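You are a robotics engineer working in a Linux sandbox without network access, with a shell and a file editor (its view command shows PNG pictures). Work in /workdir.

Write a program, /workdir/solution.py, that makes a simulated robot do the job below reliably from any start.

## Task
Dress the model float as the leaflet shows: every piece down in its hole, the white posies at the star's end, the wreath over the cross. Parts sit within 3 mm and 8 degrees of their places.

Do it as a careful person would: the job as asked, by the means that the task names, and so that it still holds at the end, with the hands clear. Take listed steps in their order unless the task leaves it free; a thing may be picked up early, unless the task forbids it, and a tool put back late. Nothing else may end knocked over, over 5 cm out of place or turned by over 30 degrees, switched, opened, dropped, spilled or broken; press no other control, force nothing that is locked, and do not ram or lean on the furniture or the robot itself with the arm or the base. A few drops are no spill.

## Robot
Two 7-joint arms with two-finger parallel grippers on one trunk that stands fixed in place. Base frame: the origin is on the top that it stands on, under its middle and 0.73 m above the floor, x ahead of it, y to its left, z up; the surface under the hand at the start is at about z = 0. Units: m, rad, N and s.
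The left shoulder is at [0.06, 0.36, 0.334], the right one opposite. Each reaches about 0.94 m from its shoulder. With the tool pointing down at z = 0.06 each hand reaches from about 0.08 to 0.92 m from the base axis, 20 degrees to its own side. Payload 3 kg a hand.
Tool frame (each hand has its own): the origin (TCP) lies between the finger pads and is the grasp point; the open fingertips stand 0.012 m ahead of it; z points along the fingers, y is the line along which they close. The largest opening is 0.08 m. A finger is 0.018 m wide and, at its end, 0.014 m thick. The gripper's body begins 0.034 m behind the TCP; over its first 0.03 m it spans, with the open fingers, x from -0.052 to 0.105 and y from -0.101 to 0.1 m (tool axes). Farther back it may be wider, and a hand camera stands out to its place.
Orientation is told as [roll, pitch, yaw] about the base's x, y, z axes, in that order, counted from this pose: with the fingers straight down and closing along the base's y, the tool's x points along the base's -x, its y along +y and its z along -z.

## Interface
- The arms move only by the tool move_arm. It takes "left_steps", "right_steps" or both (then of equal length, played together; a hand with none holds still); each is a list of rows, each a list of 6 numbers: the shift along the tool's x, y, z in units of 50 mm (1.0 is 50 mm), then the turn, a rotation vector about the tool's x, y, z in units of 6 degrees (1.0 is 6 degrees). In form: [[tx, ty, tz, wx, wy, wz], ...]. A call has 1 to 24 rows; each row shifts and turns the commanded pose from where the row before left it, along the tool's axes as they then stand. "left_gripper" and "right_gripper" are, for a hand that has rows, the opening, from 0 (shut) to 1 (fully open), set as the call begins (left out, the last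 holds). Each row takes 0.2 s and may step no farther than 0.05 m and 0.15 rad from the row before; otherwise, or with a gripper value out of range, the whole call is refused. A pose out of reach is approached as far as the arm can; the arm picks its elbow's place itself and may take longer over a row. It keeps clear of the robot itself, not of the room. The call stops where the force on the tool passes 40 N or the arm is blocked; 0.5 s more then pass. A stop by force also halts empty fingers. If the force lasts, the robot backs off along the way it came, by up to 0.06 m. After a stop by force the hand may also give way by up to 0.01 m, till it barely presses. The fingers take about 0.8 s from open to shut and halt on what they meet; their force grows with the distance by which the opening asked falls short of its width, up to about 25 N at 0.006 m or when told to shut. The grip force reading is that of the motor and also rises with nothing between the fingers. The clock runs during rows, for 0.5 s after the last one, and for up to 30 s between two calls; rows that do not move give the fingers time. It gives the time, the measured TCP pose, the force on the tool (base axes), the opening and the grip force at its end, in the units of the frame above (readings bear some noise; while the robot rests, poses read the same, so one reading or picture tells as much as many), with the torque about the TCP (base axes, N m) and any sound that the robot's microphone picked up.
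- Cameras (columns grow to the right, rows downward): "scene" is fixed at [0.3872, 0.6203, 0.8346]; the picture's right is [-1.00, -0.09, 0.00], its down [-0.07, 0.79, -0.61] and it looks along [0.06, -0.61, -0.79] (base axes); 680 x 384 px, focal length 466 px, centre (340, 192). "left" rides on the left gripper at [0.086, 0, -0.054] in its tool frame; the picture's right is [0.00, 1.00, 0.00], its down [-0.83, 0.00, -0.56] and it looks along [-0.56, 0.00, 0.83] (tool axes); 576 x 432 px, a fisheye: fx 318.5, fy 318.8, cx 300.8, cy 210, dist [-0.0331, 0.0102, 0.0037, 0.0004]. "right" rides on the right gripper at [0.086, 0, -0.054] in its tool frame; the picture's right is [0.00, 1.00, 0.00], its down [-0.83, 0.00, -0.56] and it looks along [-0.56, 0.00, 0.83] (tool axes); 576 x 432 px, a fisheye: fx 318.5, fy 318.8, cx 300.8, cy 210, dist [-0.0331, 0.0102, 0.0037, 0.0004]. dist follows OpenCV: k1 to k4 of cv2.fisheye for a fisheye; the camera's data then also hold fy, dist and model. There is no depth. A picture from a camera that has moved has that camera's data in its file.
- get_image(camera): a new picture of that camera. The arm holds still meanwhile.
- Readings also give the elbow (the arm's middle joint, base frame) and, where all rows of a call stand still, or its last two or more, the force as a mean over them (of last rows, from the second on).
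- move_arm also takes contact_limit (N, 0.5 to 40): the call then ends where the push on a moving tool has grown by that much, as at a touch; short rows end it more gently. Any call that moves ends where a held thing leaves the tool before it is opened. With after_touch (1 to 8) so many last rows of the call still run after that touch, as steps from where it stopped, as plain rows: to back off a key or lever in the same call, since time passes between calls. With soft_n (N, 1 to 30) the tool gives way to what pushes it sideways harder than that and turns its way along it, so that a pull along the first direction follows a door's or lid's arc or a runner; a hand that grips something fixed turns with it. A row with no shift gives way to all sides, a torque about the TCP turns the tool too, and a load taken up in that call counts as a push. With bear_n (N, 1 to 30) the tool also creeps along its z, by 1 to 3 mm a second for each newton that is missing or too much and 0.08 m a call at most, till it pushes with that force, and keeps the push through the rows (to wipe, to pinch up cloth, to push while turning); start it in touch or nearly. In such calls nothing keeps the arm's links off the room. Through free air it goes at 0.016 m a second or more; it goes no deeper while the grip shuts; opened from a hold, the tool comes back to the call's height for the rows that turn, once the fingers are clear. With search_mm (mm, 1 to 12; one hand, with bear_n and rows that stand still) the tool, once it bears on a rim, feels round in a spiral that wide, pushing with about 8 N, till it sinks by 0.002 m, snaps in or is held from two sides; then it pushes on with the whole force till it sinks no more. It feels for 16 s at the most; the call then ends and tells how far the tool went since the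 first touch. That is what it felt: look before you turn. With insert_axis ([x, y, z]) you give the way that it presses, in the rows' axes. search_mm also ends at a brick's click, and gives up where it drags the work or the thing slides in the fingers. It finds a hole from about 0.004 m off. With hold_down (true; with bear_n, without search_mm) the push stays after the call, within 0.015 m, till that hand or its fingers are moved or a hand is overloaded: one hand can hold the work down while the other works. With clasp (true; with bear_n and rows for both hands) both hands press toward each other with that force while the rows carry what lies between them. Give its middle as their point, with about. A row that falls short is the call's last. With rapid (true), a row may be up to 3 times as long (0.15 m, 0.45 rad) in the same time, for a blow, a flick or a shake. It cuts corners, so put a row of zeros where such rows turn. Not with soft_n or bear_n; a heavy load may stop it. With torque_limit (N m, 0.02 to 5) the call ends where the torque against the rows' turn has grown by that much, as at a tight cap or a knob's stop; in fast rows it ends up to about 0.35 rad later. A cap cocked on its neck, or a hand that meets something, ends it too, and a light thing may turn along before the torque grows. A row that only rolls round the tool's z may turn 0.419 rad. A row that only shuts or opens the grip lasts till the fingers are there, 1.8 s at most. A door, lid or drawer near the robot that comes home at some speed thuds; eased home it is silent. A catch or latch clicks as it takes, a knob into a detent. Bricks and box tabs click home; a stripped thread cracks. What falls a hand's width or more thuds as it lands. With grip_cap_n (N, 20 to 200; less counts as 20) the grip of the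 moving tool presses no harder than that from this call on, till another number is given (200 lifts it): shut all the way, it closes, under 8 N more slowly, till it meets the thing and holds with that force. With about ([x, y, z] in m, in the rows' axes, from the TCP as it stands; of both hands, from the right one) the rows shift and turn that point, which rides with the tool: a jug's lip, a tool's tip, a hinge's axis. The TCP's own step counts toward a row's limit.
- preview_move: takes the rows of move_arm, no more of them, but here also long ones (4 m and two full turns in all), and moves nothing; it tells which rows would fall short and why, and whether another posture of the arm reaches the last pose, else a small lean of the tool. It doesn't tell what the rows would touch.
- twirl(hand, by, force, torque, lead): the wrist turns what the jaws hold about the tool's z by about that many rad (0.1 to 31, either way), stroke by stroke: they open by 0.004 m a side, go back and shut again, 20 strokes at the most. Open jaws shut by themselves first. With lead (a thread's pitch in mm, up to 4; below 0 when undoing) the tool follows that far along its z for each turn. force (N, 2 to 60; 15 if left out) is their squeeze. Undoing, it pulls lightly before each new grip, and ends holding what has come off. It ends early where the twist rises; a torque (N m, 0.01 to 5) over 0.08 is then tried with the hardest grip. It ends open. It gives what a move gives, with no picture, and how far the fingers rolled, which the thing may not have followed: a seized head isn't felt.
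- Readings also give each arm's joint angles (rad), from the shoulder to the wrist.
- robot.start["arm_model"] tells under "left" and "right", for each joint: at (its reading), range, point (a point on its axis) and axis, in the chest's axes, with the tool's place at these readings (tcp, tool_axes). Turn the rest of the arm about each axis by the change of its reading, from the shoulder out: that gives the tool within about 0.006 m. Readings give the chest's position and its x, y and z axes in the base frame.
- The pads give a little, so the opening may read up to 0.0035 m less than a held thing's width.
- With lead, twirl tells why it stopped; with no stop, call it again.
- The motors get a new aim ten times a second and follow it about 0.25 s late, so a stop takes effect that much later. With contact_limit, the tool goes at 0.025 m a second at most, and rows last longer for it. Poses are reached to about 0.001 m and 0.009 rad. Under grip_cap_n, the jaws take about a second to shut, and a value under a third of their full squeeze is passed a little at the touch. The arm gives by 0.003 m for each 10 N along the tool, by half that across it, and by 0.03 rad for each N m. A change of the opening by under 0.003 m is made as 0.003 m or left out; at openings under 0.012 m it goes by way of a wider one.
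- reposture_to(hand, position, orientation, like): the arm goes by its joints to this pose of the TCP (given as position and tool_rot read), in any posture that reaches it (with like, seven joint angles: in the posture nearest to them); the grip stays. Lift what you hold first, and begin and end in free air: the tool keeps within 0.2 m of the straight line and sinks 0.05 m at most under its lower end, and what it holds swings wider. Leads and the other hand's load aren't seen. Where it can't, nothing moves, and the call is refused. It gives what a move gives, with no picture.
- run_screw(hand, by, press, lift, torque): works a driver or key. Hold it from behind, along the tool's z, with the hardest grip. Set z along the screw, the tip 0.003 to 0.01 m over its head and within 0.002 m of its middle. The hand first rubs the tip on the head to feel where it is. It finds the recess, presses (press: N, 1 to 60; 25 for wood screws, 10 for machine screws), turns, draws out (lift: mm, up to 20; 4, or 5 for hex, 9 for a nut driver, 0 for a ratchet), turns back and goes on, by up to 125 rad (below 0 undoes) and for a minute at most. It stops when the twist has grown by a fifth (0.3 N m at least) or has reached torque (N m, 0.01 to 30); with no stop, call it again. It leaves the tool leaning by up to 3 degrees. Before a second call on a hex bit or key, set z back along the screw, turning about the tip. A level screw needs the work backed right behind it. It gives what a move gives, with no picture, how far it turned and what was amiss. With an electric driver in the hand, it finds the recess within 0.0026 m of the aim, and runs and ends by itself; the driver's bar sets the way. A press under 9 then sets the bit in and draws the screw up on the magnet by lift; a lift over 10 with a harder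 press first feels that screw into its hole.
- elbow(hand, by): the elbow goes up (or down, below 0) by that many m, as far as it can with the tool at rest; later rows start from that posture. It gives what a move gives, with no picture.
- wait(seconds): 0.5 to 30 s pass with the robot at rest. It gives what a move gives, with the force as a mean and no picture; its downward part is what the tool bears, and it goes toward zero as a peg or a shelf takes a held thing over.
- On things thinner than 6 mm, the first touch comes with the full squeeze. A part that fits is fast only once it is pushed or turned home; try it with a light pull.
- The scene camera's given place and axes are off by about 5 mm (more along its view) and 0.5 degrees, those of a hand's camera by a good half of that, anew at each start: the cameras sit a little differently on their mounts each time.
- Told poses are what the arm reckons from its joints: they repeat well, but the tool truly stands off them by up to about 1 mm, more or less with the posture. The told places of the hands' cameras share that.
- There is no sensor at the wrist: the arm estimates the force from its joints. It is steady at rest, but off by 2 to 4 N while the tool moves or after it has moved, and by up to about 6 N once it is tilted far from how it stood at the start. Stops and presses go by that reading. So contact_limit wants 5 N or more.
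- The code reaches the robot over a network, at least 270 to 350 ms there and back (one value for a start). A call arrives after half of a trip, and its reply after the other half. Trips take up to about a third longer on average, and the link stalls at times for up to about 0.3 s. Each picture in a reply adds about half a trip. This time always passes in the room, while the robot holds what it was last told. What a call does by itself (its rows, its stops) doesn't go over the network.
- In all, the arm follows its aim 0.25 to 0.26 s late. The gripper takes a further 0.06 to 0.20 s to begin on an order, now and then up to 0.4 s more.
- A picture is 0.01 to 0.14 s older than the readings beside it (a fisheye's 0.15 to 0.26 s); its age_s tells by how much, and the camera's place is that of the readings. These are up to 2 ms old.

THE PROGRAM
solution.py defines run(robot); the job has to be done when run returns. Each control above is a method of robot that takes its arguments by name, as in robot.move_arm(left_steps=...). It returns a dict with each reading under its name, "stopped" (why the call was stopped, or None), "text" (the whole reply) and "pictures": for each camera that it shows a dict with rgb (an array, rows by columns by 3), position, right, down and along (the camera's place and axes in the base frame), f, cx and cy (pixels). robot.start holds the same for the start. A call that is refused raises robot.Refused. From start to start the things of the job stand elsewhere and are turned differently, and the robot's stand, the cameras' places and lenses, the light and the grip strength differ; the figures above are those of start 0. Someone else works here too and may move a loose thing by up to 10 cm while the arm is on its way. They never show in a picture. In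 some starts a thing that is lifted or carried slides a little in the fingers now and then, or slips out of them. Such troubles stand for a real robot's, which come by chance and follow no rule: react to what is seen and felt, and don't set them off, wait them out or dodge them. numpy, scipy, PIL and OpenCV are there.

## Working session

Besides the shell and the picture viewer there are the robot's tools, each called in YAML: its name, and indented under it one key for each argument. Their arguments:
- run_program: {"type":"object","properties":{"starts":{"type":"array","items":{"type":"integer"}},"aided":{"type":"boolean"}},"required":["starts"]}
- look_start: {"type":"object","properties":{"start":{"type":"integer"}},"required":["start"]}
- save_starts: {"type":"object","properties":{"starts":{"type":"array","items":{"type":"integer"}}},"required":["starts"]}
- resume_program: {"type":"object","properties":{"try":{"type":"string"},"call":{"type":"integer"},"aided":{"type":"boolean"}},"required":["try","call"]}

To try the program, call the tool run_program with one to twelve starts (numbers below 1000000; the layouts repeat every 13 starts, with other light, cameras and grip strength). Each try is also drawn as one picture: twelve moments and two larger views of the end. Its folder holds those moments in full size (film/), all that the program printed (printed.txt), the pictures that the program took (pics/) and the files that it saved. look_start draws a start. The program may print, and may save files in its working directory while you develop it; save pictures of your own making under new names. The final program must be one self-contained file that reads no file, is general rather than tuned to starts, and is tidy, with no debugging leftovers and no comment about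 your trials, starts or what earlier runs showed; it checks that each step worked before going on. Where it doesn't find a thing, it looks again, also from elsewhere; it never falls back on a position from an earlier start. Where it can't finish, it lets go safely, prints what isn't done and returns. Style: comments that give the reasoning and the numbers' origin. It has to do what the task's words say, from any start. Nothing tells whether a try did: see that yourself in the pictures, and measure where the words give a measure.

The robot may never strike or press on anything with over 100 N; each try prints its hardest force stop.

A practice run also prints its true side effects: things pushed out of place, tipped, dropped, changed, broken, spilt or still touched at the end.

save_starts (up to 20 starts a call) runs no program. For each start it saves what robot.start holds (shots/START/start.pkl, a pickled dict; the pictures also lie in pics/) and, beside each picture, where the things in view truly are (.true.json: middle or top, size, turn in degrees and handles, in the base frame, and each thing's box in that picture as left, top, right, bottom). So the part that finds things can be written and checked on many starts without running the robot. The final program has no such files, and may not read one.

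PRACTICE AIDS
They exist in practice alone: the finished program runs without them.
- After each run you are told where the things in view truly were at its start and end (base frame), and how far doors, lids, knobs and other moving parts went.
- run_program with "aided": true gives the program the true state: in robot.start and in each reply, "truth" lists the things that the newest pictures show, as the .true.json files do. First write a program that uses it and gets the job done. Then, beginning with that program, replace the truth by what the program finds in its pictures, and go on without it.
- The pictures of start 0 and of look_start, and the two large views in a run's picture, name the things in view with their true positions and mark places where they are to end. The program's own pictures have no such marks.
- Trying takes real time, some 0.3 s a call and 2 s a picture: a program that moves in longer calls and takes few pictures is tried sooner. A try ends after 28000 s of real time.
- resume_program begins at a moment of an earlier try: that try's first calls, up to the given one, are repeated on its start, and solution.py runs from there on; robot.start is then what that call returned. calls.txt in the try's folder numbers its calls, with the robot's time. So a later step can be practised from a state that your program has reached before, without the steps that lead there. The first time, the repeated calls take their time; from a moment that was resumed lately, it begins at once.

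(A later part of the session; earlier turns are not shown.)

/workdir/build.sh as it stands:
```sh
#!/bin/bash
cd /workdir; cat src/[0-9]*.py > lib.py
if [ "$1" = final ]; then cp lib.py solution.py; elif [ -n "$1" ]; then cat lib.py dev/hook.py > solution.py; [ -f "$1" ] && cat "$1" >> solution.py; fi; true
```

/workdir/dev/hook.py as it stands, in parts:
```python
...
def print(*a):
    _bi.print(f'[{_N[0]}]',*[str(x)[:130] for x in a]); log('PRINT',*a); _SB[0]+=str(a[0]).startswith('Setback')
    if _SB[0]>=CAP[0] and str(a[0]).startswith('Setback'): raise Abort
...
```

```bash
cd /workdir && sed -n '98,121p;148,171p;186,234p' runs/035_start7771/log.txt | grep -v "fit confirm" | cut -c1-240
```

```text
  chose <PUSH lantern [ 457. -178.   13.] left by [-13. -16.   0.] z30 op57 merit2.1> 6.5s
    [65] t1322 l move n6 grip=0.72 [ 516.4 -123.6  111.6] q [ 0.8  0.7  0.1  1.6 -0.1  1.1 -3. ] F [1. 1. 0.] w57.0   
    [66] look left v023
      fit measure cross n287 s0.63 w0.58 d[ 0.5 -0.  -0. ] r[-0.  -0.   0.4] 
      fit measure taper n98 s0.84 w0.81 d[0.2 0.  0. ] r[-0.  -0.   0.8] 
      fit measure taper n94 s0.70 w0.69 d[0.1 0.  0. ] r[-0.   0.   0.6] 
      fit measure lantern n177 s0.48 w0.44 d[-0.8  2.4 -0. ] r[ 0.  -0.  -1.2] 
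    [68] t1327 l move n5 cont=6 [ 515.9 -123.3   29.7] q [ 0.8  0.9  0.1  1.5 -0.1  0.9 -3. ] F [1. 3. 1.] w57.0   
    [70] t1329 l move n1 cont=6 [ 503.1 -138.8   30. ] q [ 0.8  0.9  0.1  1.5 -0.1  1.  -2.9] F [1. 2. 0.] w57.0   
    [71] t1331 l move n7 [ 506.5 -136.3   60. ] q [ 0.8  0.8  0.1  1.5 -0.1  1.  -3. ] F [ 2.  2. -2.] w57.0   
> search [ 443. -191.   13.] 
    [73] t1333 l move n4 [ 505.7 -136.2  200.3] q [ 0.8  0.6  0.1  1.5 -0.1  1.2 -3. ] F [ 2.  0. -0.] w57.0   
    [74] t1336 l repo n0 [583.4 252.8 347.5] q [ 0.2  0.  -0.   2.  -0.1  1.2 -1.9] F [2. 2. 0.] w57.0   
    [75] t1339 l repo n0 [391.4 514.2 386.9] q [-0.4 -0.6 -0.   2.5 -0.   1.2 -0.8] F [ 2.  2. -0.] w57.0   
    [76] t1343 r repo n0 [ 442.7 -170.2  189.3] q [ 0.3 -0.1  0.1  2.7  0.5  0.6  1.6] F [0. 1. 0.] w79.7   
    [77] look right v024
    [78] t1347 r repo n0 [ 423.5 -194.   188.8] q [ 0.4 -0.1  0.   2.5  0.1  0.9  0.2] F [1. 1. 0.] w79.7   
    [79] look right v025
    [80] t1350 r repo n0 [ 444.1 -211.3  188.5] q [ 0.4 -0.1  0.   2.6 -0.3  0.8 -0.9] F [0. 2. 1.] w79.7   
    [81] look right v026
  chose <PUSH lantern [ 447. -185.   13.] left by [-12. -16.   0.] z30 op0 merit0.2> 8.4s
    [93] t1398 l move n5 grip=0.0 [ 486.8 -151.6  111.5] q [ 0.7  0.8  0.2  1.5  0.   1.1 -3.1] F [2. 1. 1.] w0.0   
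    [94] look left v029
      fit measure cross n623 s0.54 w0.52 d[-0. -0.  0.] r[-0.  -0.   0.1] 
      fit measure taper n120 s0.85 w0.83 d[-0.   0.1  0. ] r[-0.  -0.  -3.7] 
      fit measure taper n152 s0.66 w0.67 d[ 0.  0. -0.] r[0.  0.  0.8] 
      fit measure lantern n194 s0.43 w0.42 d[ 0.3 -0.9 -0. ] r[ 0.  -0.   0.7] 
    [96] t1403 l move n5 cont=6 [ 485.3 -151.3   29.7] q [ 0.7  0.9  0.2  1.5  0.   1.  -3.1] F [2. 2. 0.] w0.0   
    [98] t1405 l move n2 cont=6 [ 474.6 -167.7   29.7] q [ 0.7  0.9  0.2  1.4  0.   1.1 -3. ] F [2. 1. 0.] w0.0   
    [99] t1407 l move n7 [ 476.8 -165.    60.2] q [ 0.7  0.9  0.2  1.4  0.   1.1 -3. ] F [ 3.  2. -1.] w0.0   
> search [ 435. -201.   13.] 
    [101] t1409 l move n4 [ 476.5 -164.4  199.8] q [ 0.7  0.7  0.2  1.4  0.   1.3 -3. ] F [ 1.  1. -0.] w0.0   
    [102] t1412 l repo n0 [581.2 231.9 348.6] q [ 0.2  0.   0.1  2.   0.   1.3 -1.9] F [1. 0. 0.] w0.0   
    [103] t1415 l repo n0 [391.3 514.4 387.8] q [-0.4 -0.6 -0.   2.5 -0.   1.2 -0.8] F [2. 1. 0.] w0.0   
    [104] t1418 r repo n0 [ 423.  -184.8  188.4] q [ 0.3 -0.1  0.1  2.6  0.4  0.8  1. ] F [1. 0. 0.] w79.7   
    [105] look right v030
    [106] t1421 r repo n0 [ 417.9 -210.7  188.4] q [ 0.3 -0.1  0.1  2.6 -0.   0.9 -0.1] F [0. 2. 1.] w79.7   
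    [107] look right v031
    [108] t1425 r repo n0 [ 442.9 -220.2  189.2] q [ 0.3 -0.2  0.1  2.7 -0.4  0.7 -1.2] F [ 0. -1.  1.] w79.7   
    [109] look right v032
  chose <lantern [ 440. -192.   13.] left foot2 m3.0 tilt8 op32 sk23 ptilt88> 1.6s
    [117] t1442 l move n6 grip=0.4 [ 420.6 -228.8   73.2] q [ 1.   0.8  0.1  1.6 -0.3  0.8 -1.2] F [2. 2. 1.] w31.4   
    [118] look left v034
      fit measure cross n551 s0.58 w0.56 d[-0.2 -0.8 -0. ] r[-0.   0.  -1.1] 
      fit measure taper n31 s0.93 w0.94 d[-0.  0.  0.] r[-0.  -0.  -0.7] 
      fit measure lantern n262 s0.38 w0.32 d[-0.4 -0.7 -0. ] r[ 0.  -0.   0.5] 
    [120] t1446 l move n4 cont=6 [ 423.8 -227.1   18.8] q [ 1.   0.9  0.1  1.5 -0.3  0.7 -1.2] F [1. 2. 1.] w31.4   
    [121] t1448 l move n1 grip=0.0 [ 423.6 -227.1   18.7] q [ 1.   0.9  0.1  1.5 -0.3  0.7 -1.2] F [1. 2. 1.] w21.4   
    [122] t1450 l move n6 [ 423.5 -227.3   48.8] q [ 1.   0.8  0.1  1.6 -0.3  0.8 -1.2] F [ 2.  1. -2.] w21.4   
    [123] look left v035
      fit find_load lantern n329 s0.19 w0.18 d[-0.4 -1.  -0.1] r[ 0.2  0.2 -1.1] 
      load lantern [ 2.2 -0.6  7.6] [ 0.9  -0.43  0.11] doubts 0
> hand_over left  
    [125] t1454 l move n4 [ 422.1 -227.2  227.8] q [ 0.9  0.6  0.1  1.6 -0.2  1.1 -1.2] F [ 0.  2. -1.] w19.8   
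    [126] t1457 l repo n0 [417.6 -55.8 254.4] q [ 0.7 -0.   0.1  2.5 -0.   0.3 -2.9] F [ 2.  1. -1.] w19.8   
    [127] look left v036
      fit find_load lantern n333 s0.25 w0.25 d[-0.1 -0.4  0.2] r[ 0.3 -0.3 -0.3] 
      load lantern [ 2.2 -0.6  7.6] [ 0.9  -0.43  0.11] doubts 1
    [128] t1463 r repo n0 [555.5 -85.1 280.4] q [0.1 1.  0.3 1.  0.5 2.3 0.3] F [-1. -1. -0.] w79.7   
    [130] t1465 r move n1 grip=0.44 [555.3 -85.3 279.4] q [0.1 1.  0.3 1.  0.5 2.3 0.3] F [-1. -1. -0.] w35.5   
    [131] look right v037
      fit hand_over lantern n169 s0.35 w0.39 d[-0.8 -1.   0.4] r[0.  0.2 0.4] 
    [133] t1468 r move n3 cont=6 [502.1 -74.6 267.6] q [0.1 0.8 0.3 1.4 0.5 2.2 0.2] F [ 0. -1. -1.] w35.5   
    [134] look right v038
      fit hand_over lantern n383 s0.31 w0.32 d[0.  0.4 0.2] r[ 0.3 -0.  -1.3] 
    [135] t1471 r move n4 [565.8 -86.7 283.5] q [0.1 1.  0.3 0.9 0.5 2.4 0.4] F [-2. -1. -1.] w35.5   
    [136] look left v039
      fit find_load lantern n330 s0.25 w0.26 d[-0.2 -0.3  0.1] r[ 0.3 -0.3 -0.4] 
      load lantern [ 2.2 -0.6  7.6] [ 0.9  -0.43  0.11] doubts 2
PRINT Setback: the lantern isn't where the left hand should hold it.
> hand_over left  
    [137] t1476 r repo n0 [ 391.4 -515.6  386.9] q [-0.4 -0.6 -0.   2.5 -0.   1.2 -0.8] F [0. 1. 1.] w35.5   
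    [139] t1478 l move n1 [417.9 -56.1 271.1] q [ 0.7 -0.1  0.1  2.5 -0.   0.3 -2.9] F [ 1.  2. -1.] w19.8   
    [140] t1482 l repo n0 [462.5 -84.5 208.4] q [ 0.5  0.4  0.3  1.9  0.4  1.  -0.8] F [ 2.  0. -1.] w19.8   
    [141] t1486 l repo n0 [ 506.5 -100.6  270.5] q [0.2 0.8 0.5 1.4 0.8 1.7 1.4] F [ 2. -1. -4.] w19.8   
    [143] t1487 l move n1 [ 506.  -100.6  240.1] q [0.2 0.8 0.5 1.4 0.8 1.7 1.4] F [ 2. -0. -4.] w19.8   
    [144] look left v040
      fit find_load lantern n329 s0.28 w0.27 d[-0.7  0.8 -0.3] r[-0.3  0.2 -0.8] 
      load lantern [ 2.2 -0.6  7.6] [ 0.9  -0.43  0.11] doubts 3
    [145] t1492 r repo n0 [ 514.5 -206.5  334.9] q [ 0.1 -0.2 -0.1  2.3  0.8  1.2  1. ] F [ 0. -0.  0.] w35.5   
    [146] look right v041
      fit hand_over lantern n160 s0.28 w0.26 d[ 0.   1.9 -0.3] r[-0.1 -0.4 -0.5] 
    [147] t1494 r move n1 [ 515.2 -212.5  343. ] q [ 0.1 -0.2 -0.1  2.3  0.8  1.2  1. ] F [ 0.  1. -1.] w35.5   
    [148] look left v042
      fit find_load lantern n333 s0.27 w0.27 d[-0.4  0.7 -0.2] r[-0.4 -0.1 -0.3] 
      load lantern [ 2.2 -0.6  7.6] [ 0.9  -0.43  0.11] doubts 4
PRINT Setback: the lantern isn't where the left hand should hold it.
```

```bash
cd /workdir && sed -n '519,626p' runs/035_start7771/log.txt | grep -v "fit confirm\|fit measure " | cut -c1-260; grep -n "40" runs/035_start7771/calls.txt | grep -i "force\|stop" | head
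```

```text
  chose <taper [ 535. -168.   36.] right head34 m9.0 tilt10 op19 sk0 ptilt0> 0.7s
> take <taper [ 535. -168.   36.] right head34 m9.0 tilt10 op19 sk0 ptilt0> 
    [312] t1744 r move n1 [417.9 -67.7 247.6] q [ 0.4 -0.1  0.3  2.5  0.   0.8 -0.1] F [ 0. -0.  1.] w28.5   
    [313] t1747 r repo n0 [ 549.2 -193.1  247.7] q [ 0.3  0.   0.1  2.3 -0.2  0.8 -1.6] F [-0.  2. -0.] w28.5   
    [315] t1749 r move n2 grip=1.0 [ 548.7 -191.5  188.5] q [ 0.3  0.1  0.1  2.3 -0.3  0.7 -1.5] F [1. 1. 0.] w80.0   
    [316] look right v084
  chose <taper [ 534. -167.   36.] right head34 m9.0 tilt10 op19 sk0 ptilt0> 0.6s
    [318] t1754 r move n6 grip=0.24 [ 532.5 -164.   119.9] q [ 0.4  0.3  0.1  2.4 -0.4  0.5 -1.4] F [1. 0. 2.] w19.2   
    [319] look right v085
    [321] t1758 r move n5 cont=6 [ 534.4 -167.2   53.6] q [ 0.4  0.4  0.   2.3 -0.5  0.4 -1.3] F [2. 2. 1.] w19.2   
    [322] t1759 r move n1 grip=0.0 [ 534.3 -167.3   53.8] q [ 0.4  0.4  0.   2.3 -0.5  0.4 -1.3] F [1. 2. 1.] w11.5   
    [323] t1761 r move n5 [ 534.3 -167.2   84.1] q [ 0.3  0.3  0.   2.4 -0.4  0.4 -1.3] F [ 0.  0. -0.] w11.5   
    [324] look right v086
      fit find_load taper n61 s0.48 w0.52 d[-1.4  2.4 -0.4] r[-0.3  0.4  0.2] 
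      load taper [-6.1 -0.  33.3] [ 0.17  0.   -0.98] doubts 0
> seat right taper@[34. 72.] 
    [326] t1766 r move n10 [371.1 -33.9 263.4] q [ 0.5 -0.2  0.3  2.5 -0.1  0.9 -1.5] F [ 1.  1. -0.] w10.6   
    [327] look right v087
      fit find_load taper n66 s0.44 w0.39 d[ 1.6 -0.9  0.3] r[-0.7  0.5 -0.1] 
      load taper [-1.4 -0.1 37.1] [ 0.23  0.   -0.97] doubts 0
    [329] t1770 r move n5 [357.3 -22.  217.8] q [ 0.5 -0.1  0.4  2.5 -0.3  0.8 -1.3] F [1. 0. 0.] w10.6   
    [330] look right v088
      fit find_load taper n62 s0.82 w0.83 d[ 0. -0. -0.] r[ 0.  -0.1  0.5] 
      load taper [-1.4 -0.1 37.1] [ 0.23  0.   -0.97] doubts 0
      fit measure_goal candlestick n115 s0.71 w0.72 d[-0.   0.4 -0. ] r[-0.4 -0.2 -0.3] 
    [332] t1772 r move n2 cont=6 [356.8 -21.  206.8] q [ 0.5 -0.1  0.4  2.5 -0.3  0.7 -1.3] F [1. 2. 0.] w10.6 stopped in row 2 (right hand): TOUCH  
    [333] look right v089
      fit find_load taper n61 s0.80 w0.79 d[ 0.1 -0.1  0. ] r[-0.1  0.1  0.7] 
      load taper [-1.2 -0.  37.1] [ 0.23  0.   -0.97] doubts 0
      fit measure_goal candlestick n106 s0.67 w0.71 d[ 0.2  0.4 -0. ] r[-0.4 -0.   0.4] 
    [335] t1775 r move n7 cont=6 [357.1 -20.6 206.9] q [ 0.5 -0.1  0.4  2.5 -0.3  0.8 -1.3] F [0. 1. 2.] w10.6 stopped in row 3 (right hand): TOUCH  
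    [336] t1782 r move n3 bear=8 sear=4 [359.5 -22.5 193.6] q [ 0.5 -0.   0.4  2.5 -0.3  0.7 -1.2] F [0. 1. 2.] w10.6 stopped in row 3 (right hand): it sank and bears again, or is held from two sides e 
    [337] look right v090
      fit find_load taper n55 s0.60 w0.68 d[-0.2 -0.1 -0.1] r[-0.2  0.3 -0.5] 
      load taper [-1.5  0.2 37.1] [ 0.23 -0.   -0.97] doubts 0
    [338] t1785 r move n6 [359.6 -21.9 226.9] q [ 0.5 -0.1  0.4  2.5 -0.3  0.8 -1.3] F [ 2. -0.  0.] w10.6   
PRINT Setback: the taper doesn't go into its place.
> seat right taper@[34. 72.] 
    [340] t1788 r move n6 [369.6 -34.1 262.6] q [ 0.5 -0.2  0.3  2.5 -0.1  0.8 -1.5] F [2. 2. 1.] w10.6   
    [341] look right v091
      fit find_load taper n61 s0.74 w0.77 d[-0.2  0.1 -0.1] r[0.  0.  0.7] 
      load taper [-1.6 -0.  37.1] [ 0.23  0.   -0.97] doubts 0
    [343] t1791 r move n5 [356.9 -21.7 218.9] q [ 0.5 -0.1  0.4  2.5 -0.3  0.8 -1.3] F [1. 1. 1.] w10.6   
    [344] look right v092
      fit find_load taper n61 s0.82 w0.83 d[-0.1  0.1 -0.1] r[0.  0.  0.8] 
      load taper [-1.6 -0.1 37.1] [ 0.23  0.   -0.97] doubts 0
      fit measure_goal candlestick n119 s0.72 w0.74 d[-0.1  0.4 -0. ] r[-0.3 -0.2 -0. ] 
    [346] t1794 r move n2 cont=6 [357.2 -20.7 206.8] q [ 0.5 -0.1  0.4  2.5 -0.3  0.8 -1.3] F [ 0. -0.  1.] w10.6 stopped in row 2 (right hand): TOUCH  
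    [347] look right v093
      fit find_load taper n63 s0.76 w0.78 d[-0.1  0.1 -0.1] r[-0.1  0.1  1. ] 
      load taper [-1.5 -0.  37.1] [ 0.23 -0.   -0.97] doubts 0
      fit measure_goal candlestick n110 s0.68 w0.70 d[-0.   0.4 -0. ] r[-0.4  0.1 -0.3] 
    [349] t1797 r move n7 cont=6 [357.2 -21.6 194.2] q [ 0.5 -0.1  0.4  2.5 -0.3  0.7 -1.2] F [1. 2. 2.] w10.6 stopped in row 6 (right hand): TOUCH  
    [350] t1815 r move n3 bear=8 sear=4 [360.5 -22.4 193.4] q [ 0.5 -0.   0.4  2.5 -0.3  0.7 -1.2] F [-3. -0. 11.] w10.6  N 
    [351] look right v094
      fit find_load taper n51 s0.68 w0.74 d[-0.6  0.1 -0.2] r[-0.6  0.8 -0.7] 
      load taper [-1.9  0.6 37.1] [ 0.23 -0.01 -0.97] doubts 0
    [352] t1818 r move n6 [360.8 -23.3 222.4] q [ 0.5 -0.1  0.4  2.5 -0.3  0.8 -1.3] F [0. 0. 1.] w10.6   
PRINT Setback: the taper doesn't go into its place.
> seat right taper@[34. 72.] 
    [354] t1820 r move n6 [369.3 -33.6 263. ] q [ 0.5 -0.2  0.3  2.5 -0.1  0.9 -1.5] F [1. 1. 2.] w10.6   
    [355] look right v095
      fit find_load taper n63 s0.73 w0.70 d[ 0.1 -0.5  0.1] r[-0.7  0.4  1.2] 
      load taper [-0.9  0.5 37. ] [ 0.23 -0.01 -0.97] doubts 0
    [357] t1824 r move n5 [357.  -21.5 218.1] q [ 0.5 -0.1  0.4  2.5 -0.3  0.8 -1.3] F [1. 1. 1.] w10.6   
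    [358] look right v096
      fit find_load taper n62 s0.79 w0.76 d[ 0.  -0.3  0.1] r[-0.8  0.4  1.2] 
      load taper [-1.1  0.4 37. ] [ 0.23 -0.01 -0.97] doubts 0
      fit measure_goal candlestick n118 s0.71 w0.73 d[ 0.5 -0.2 -0. ] r[-0.3 -0.2  0.2] 
    [360] t1827 r move n2 cont=6 [357.3 -22.1 202.8] q [ 0.5 -0.1  0.4  2.5 -0.3  0.7 -1.2] F [1. 0. 1.] w10.6   
    [361] look right v097
      fit find_load taper n63 s0.78 w0.81 d[ 0.1 -0.5  0.1] r[-0.9  0.4  1.2] 
      load taper [-0.9  0.5 37. ] [ 0.22 -0.01 -0.97] doubts 0
      fit measure_goal candlestick n105 s0.67 w0.70 d[-0.2  0.8 -0. ] r[-1.1 -0.6  0. ] 
    [363] t1830 r move n6 cont=6 [355.8 -19.  194.1] q [ 0.5 -0.   0.4  2.5 -0.3  0.7 -1.2] F [2. 0. 1.] w10.6 stopped in row 5 (right hand): TOUCH  
    [364] t1847 r move n3 bear=8 sear=4 [359.1 -20.8 192.9] q [ 0.5 -0.   0.4  2.5 -0.4  0.7 -1.2] F [1. 1. 9.] w10.9  N 
    [365] look right v098
      fit find_load taper n46 s0.78 w0.82 d[-1.   0.5 -0.3] r[-0.6  0.7 -0.5] 
      load taper [-2.5  0.5 37.1] [ 0.23 -0.01 -0.97] doubts 0
    [366] t1849 r move n6 [358.8 -21.6 222.7] q [ 0.5 -0.1  0.4  2.5 -0.3  0.8 -1.3] F [ 2.  0. -0.] w10.9   
PRINT Setback: the taper doesn't go into its place.
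> lay_down right
```

```bash
cd /workdir && grep -n "stopped" runs/035_start7771/log.txt | grep -v TOUCH | cut -c1-260; ls runs/030_start7771 | head; grep -n -i "passed\|40 N" runs/030_start7771/calls.txt | cut -c1-300 | head; sed -n '1,3p' runs/030_start7771/calls.txt | cut -c1-300; cat runs/030_start7771/printed.txt | sort | uniq -c
```

```text
6:['stopped', 'text', 'taken', 'pictures'] None
564:    [336] t1782 r move n3 bear=8 sear=4 [359.5 -22.5 193.6] q [ 0.5 -0.   0.4  2.5 -0.3  0.7 -1.2] F [0. 1. 2.] w10.6 stopped in row 3 (right hand): it sank and bears again, or is held from two sides e 
calls.txt
film.png
printed.txt
solution.py
1 2.6 s reposture_to
2 4.7 s reposture_to
3 5.0 s get_image
      1 Setback: seen from near by, the lantern can't be got at.
     21 Setback: the lantern can't be got at.
      1 Setback: the lantern has slipped out of the fingers.
      1 Setback: the taper has slipped out of the fingers.
      1 The float is dressed.
```

```bash
cd /workdir && awk '{$1="";$2="";$3=""; print}' runs/030_start7771/calls.txt | cut -c1-80 | sort | uniq -c | sort -rn | head; sed -n '640,704p' runs/030_start7771/calls.txt | tr '\n' ';' | cut -c1-2400; ls runs/035_start7771 | grep -v "^v"; ls runs/035_start7771/pics | head -5;  ls runs/035_start7771/pics | wc -l; cat dev/near.py
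```

```text
    440    get_image
    415    move_arm
    357    reposture_to
    309    preview_move
      1    wait
640 1074.1 s preview_move;641 1075.4 s move_arm;642 1077.6 s reposture_to;643 1080.4 s reposture_to;644 1083.3 s reposture_to;645 1085.5 s reposture_to;646 1085.9 s preview_move;647 1087.7 s move_arm;648 1088.1 s get_image;649 1095.2 s reposture_to;650 1095.5 s get_image;651 1097.5 s preview_move;652 1099.8 s move_arm;653 1100.1 s get_image;654 1100.6 s preview_move;655 1103.7 s move_arm;656 1105.0 s move_arm;657 1106.8 s move_arm;658 1107.2 s get_image;659 1109.3 s preview_move;660 1111.0 s move_arm;661 1113.2 s reposture_to;662 1115.4 s reposture_to;663 1119.7 s reposture_to;664 1120.0 s get_image;665 1125.4 s reposture_to;666 1125.8 s get_image;667 1128.9 s reposture_to;668 1129.3 s preview_move;669 1130.8 s move_arm;670 1131.2 s get_image;671 1131.7 s preview_move;672 1134.8 s move_arm;673 1135.2 s get_image;674 1135.7 s preview_move;675 1137.9 s move_arm;676 1139.1 s move_arm;677 1140.4 s move_arm;678 1142.2 s move_arm;679 1142.6 s get_image;680 1146.9 s reposture_to;681 1149.0 s reposture_to;682 1149.3 s get_image;683 1151.0 s preview_move;684 1153.0 s move_arm;685 1153.4 s get_image;686 1154.6 s preview_move;687 1156.3 s move_arm;688 1156.6 s get_image;689 1157.8 s preview_move;690 1159.9 s move_arm;691 1160.3 s get_image;692 1162.4 s move_arm;693 1164.5 s move_arm;694 1164.8 s get_image;695 1169.3 s preview_move;696 1170.3 s move_arm;697 1173.2 s reposture_to;698 1175.2 s reposture_to;699 1178.2 s reposture_to;700 1178.6 s preview_move;701 1180.2 s move_arm;702 1180.6 s get_image;703 1181.3 s preview_move;704 1182.3 s move_arm;
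calls.txt
film
film.png
log.txt
pics
printed.txt
solution.py
1002_right.json
1002_right.png
1007_right.json
1007_right.png
1010_right.json
262
import sys,glob,cv2,numpy as np
def pics(run):
    calls=[l.split() for l in open(f'runs/{run}/calls.txt')]
    fs=sorted(glob.glob(f'runs/{run}/pics/*.png'),key=lambda f:int(f.split('/')[-1].split('_')[0]))
    g=[c for c in calls if c[3]=='get_image']
    return g,[f for f in fs if not f.split('/')[-1].startswith('000')]
ims=[]
for a in sys.argv[1:]:
    run,call,b,n=a.split(':'); g,fs=pics(run); print(run,len(g),len(fs))
    k=sum(int(c[0])<int(call) for c in g); off=len(fs)-len(g)
    for i in range(k-int(b),k+int(n)):
        im=cv2.resize(cv2.imread(fs[i+off]),None,fx=.68,fy=.68); cv2.putText(im,f"{run[-3:]} c{g[i][0]} {g[i][1]}s {fs[i+off].split('_')[-1][0]}",(5,20),0,.6,(0,255,255),2); ims.append(im)
cols=4;H,W=ims[0].shape[:2]
o=np.zeros((H*((len(ims)+cols-1)//cols),W*cols,3),np.uint8)
for k,i in enumerate(ims): o[H*(k//cols):H*(k//cols)+H,W*(k%cols):W*(k%cols)+W]=i
cv2.imwrite('pics/a.png',o)
```

```bash
cd /workdir && export OMP_NUM_THREADS=1 OPENBLAS_NUM_THREADS=1 && df -h . | tail -1 && free -g | head -2 && ./build.sh dev && cp -r src bak/src_run036 && python -c "
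print([(s,s%13) for s in (1306,1318,1334,1351,1361,1367,1388,1395,1404,1418,1437,1454)])"
```

```text
/dev/vda        252G  8.4G   73G  11% /
               total        used        free      shared  buff/cache   available
Mem:               3           0           3           0           0           3
[(1306, 6), (1318, 5), (1334, 8), (1351, 12), (1361, 9), (1367, 2), (1388, 10), (1395, 4), (1404, 0), (1418, 1), (1437, 7), (1454, 11)]
```

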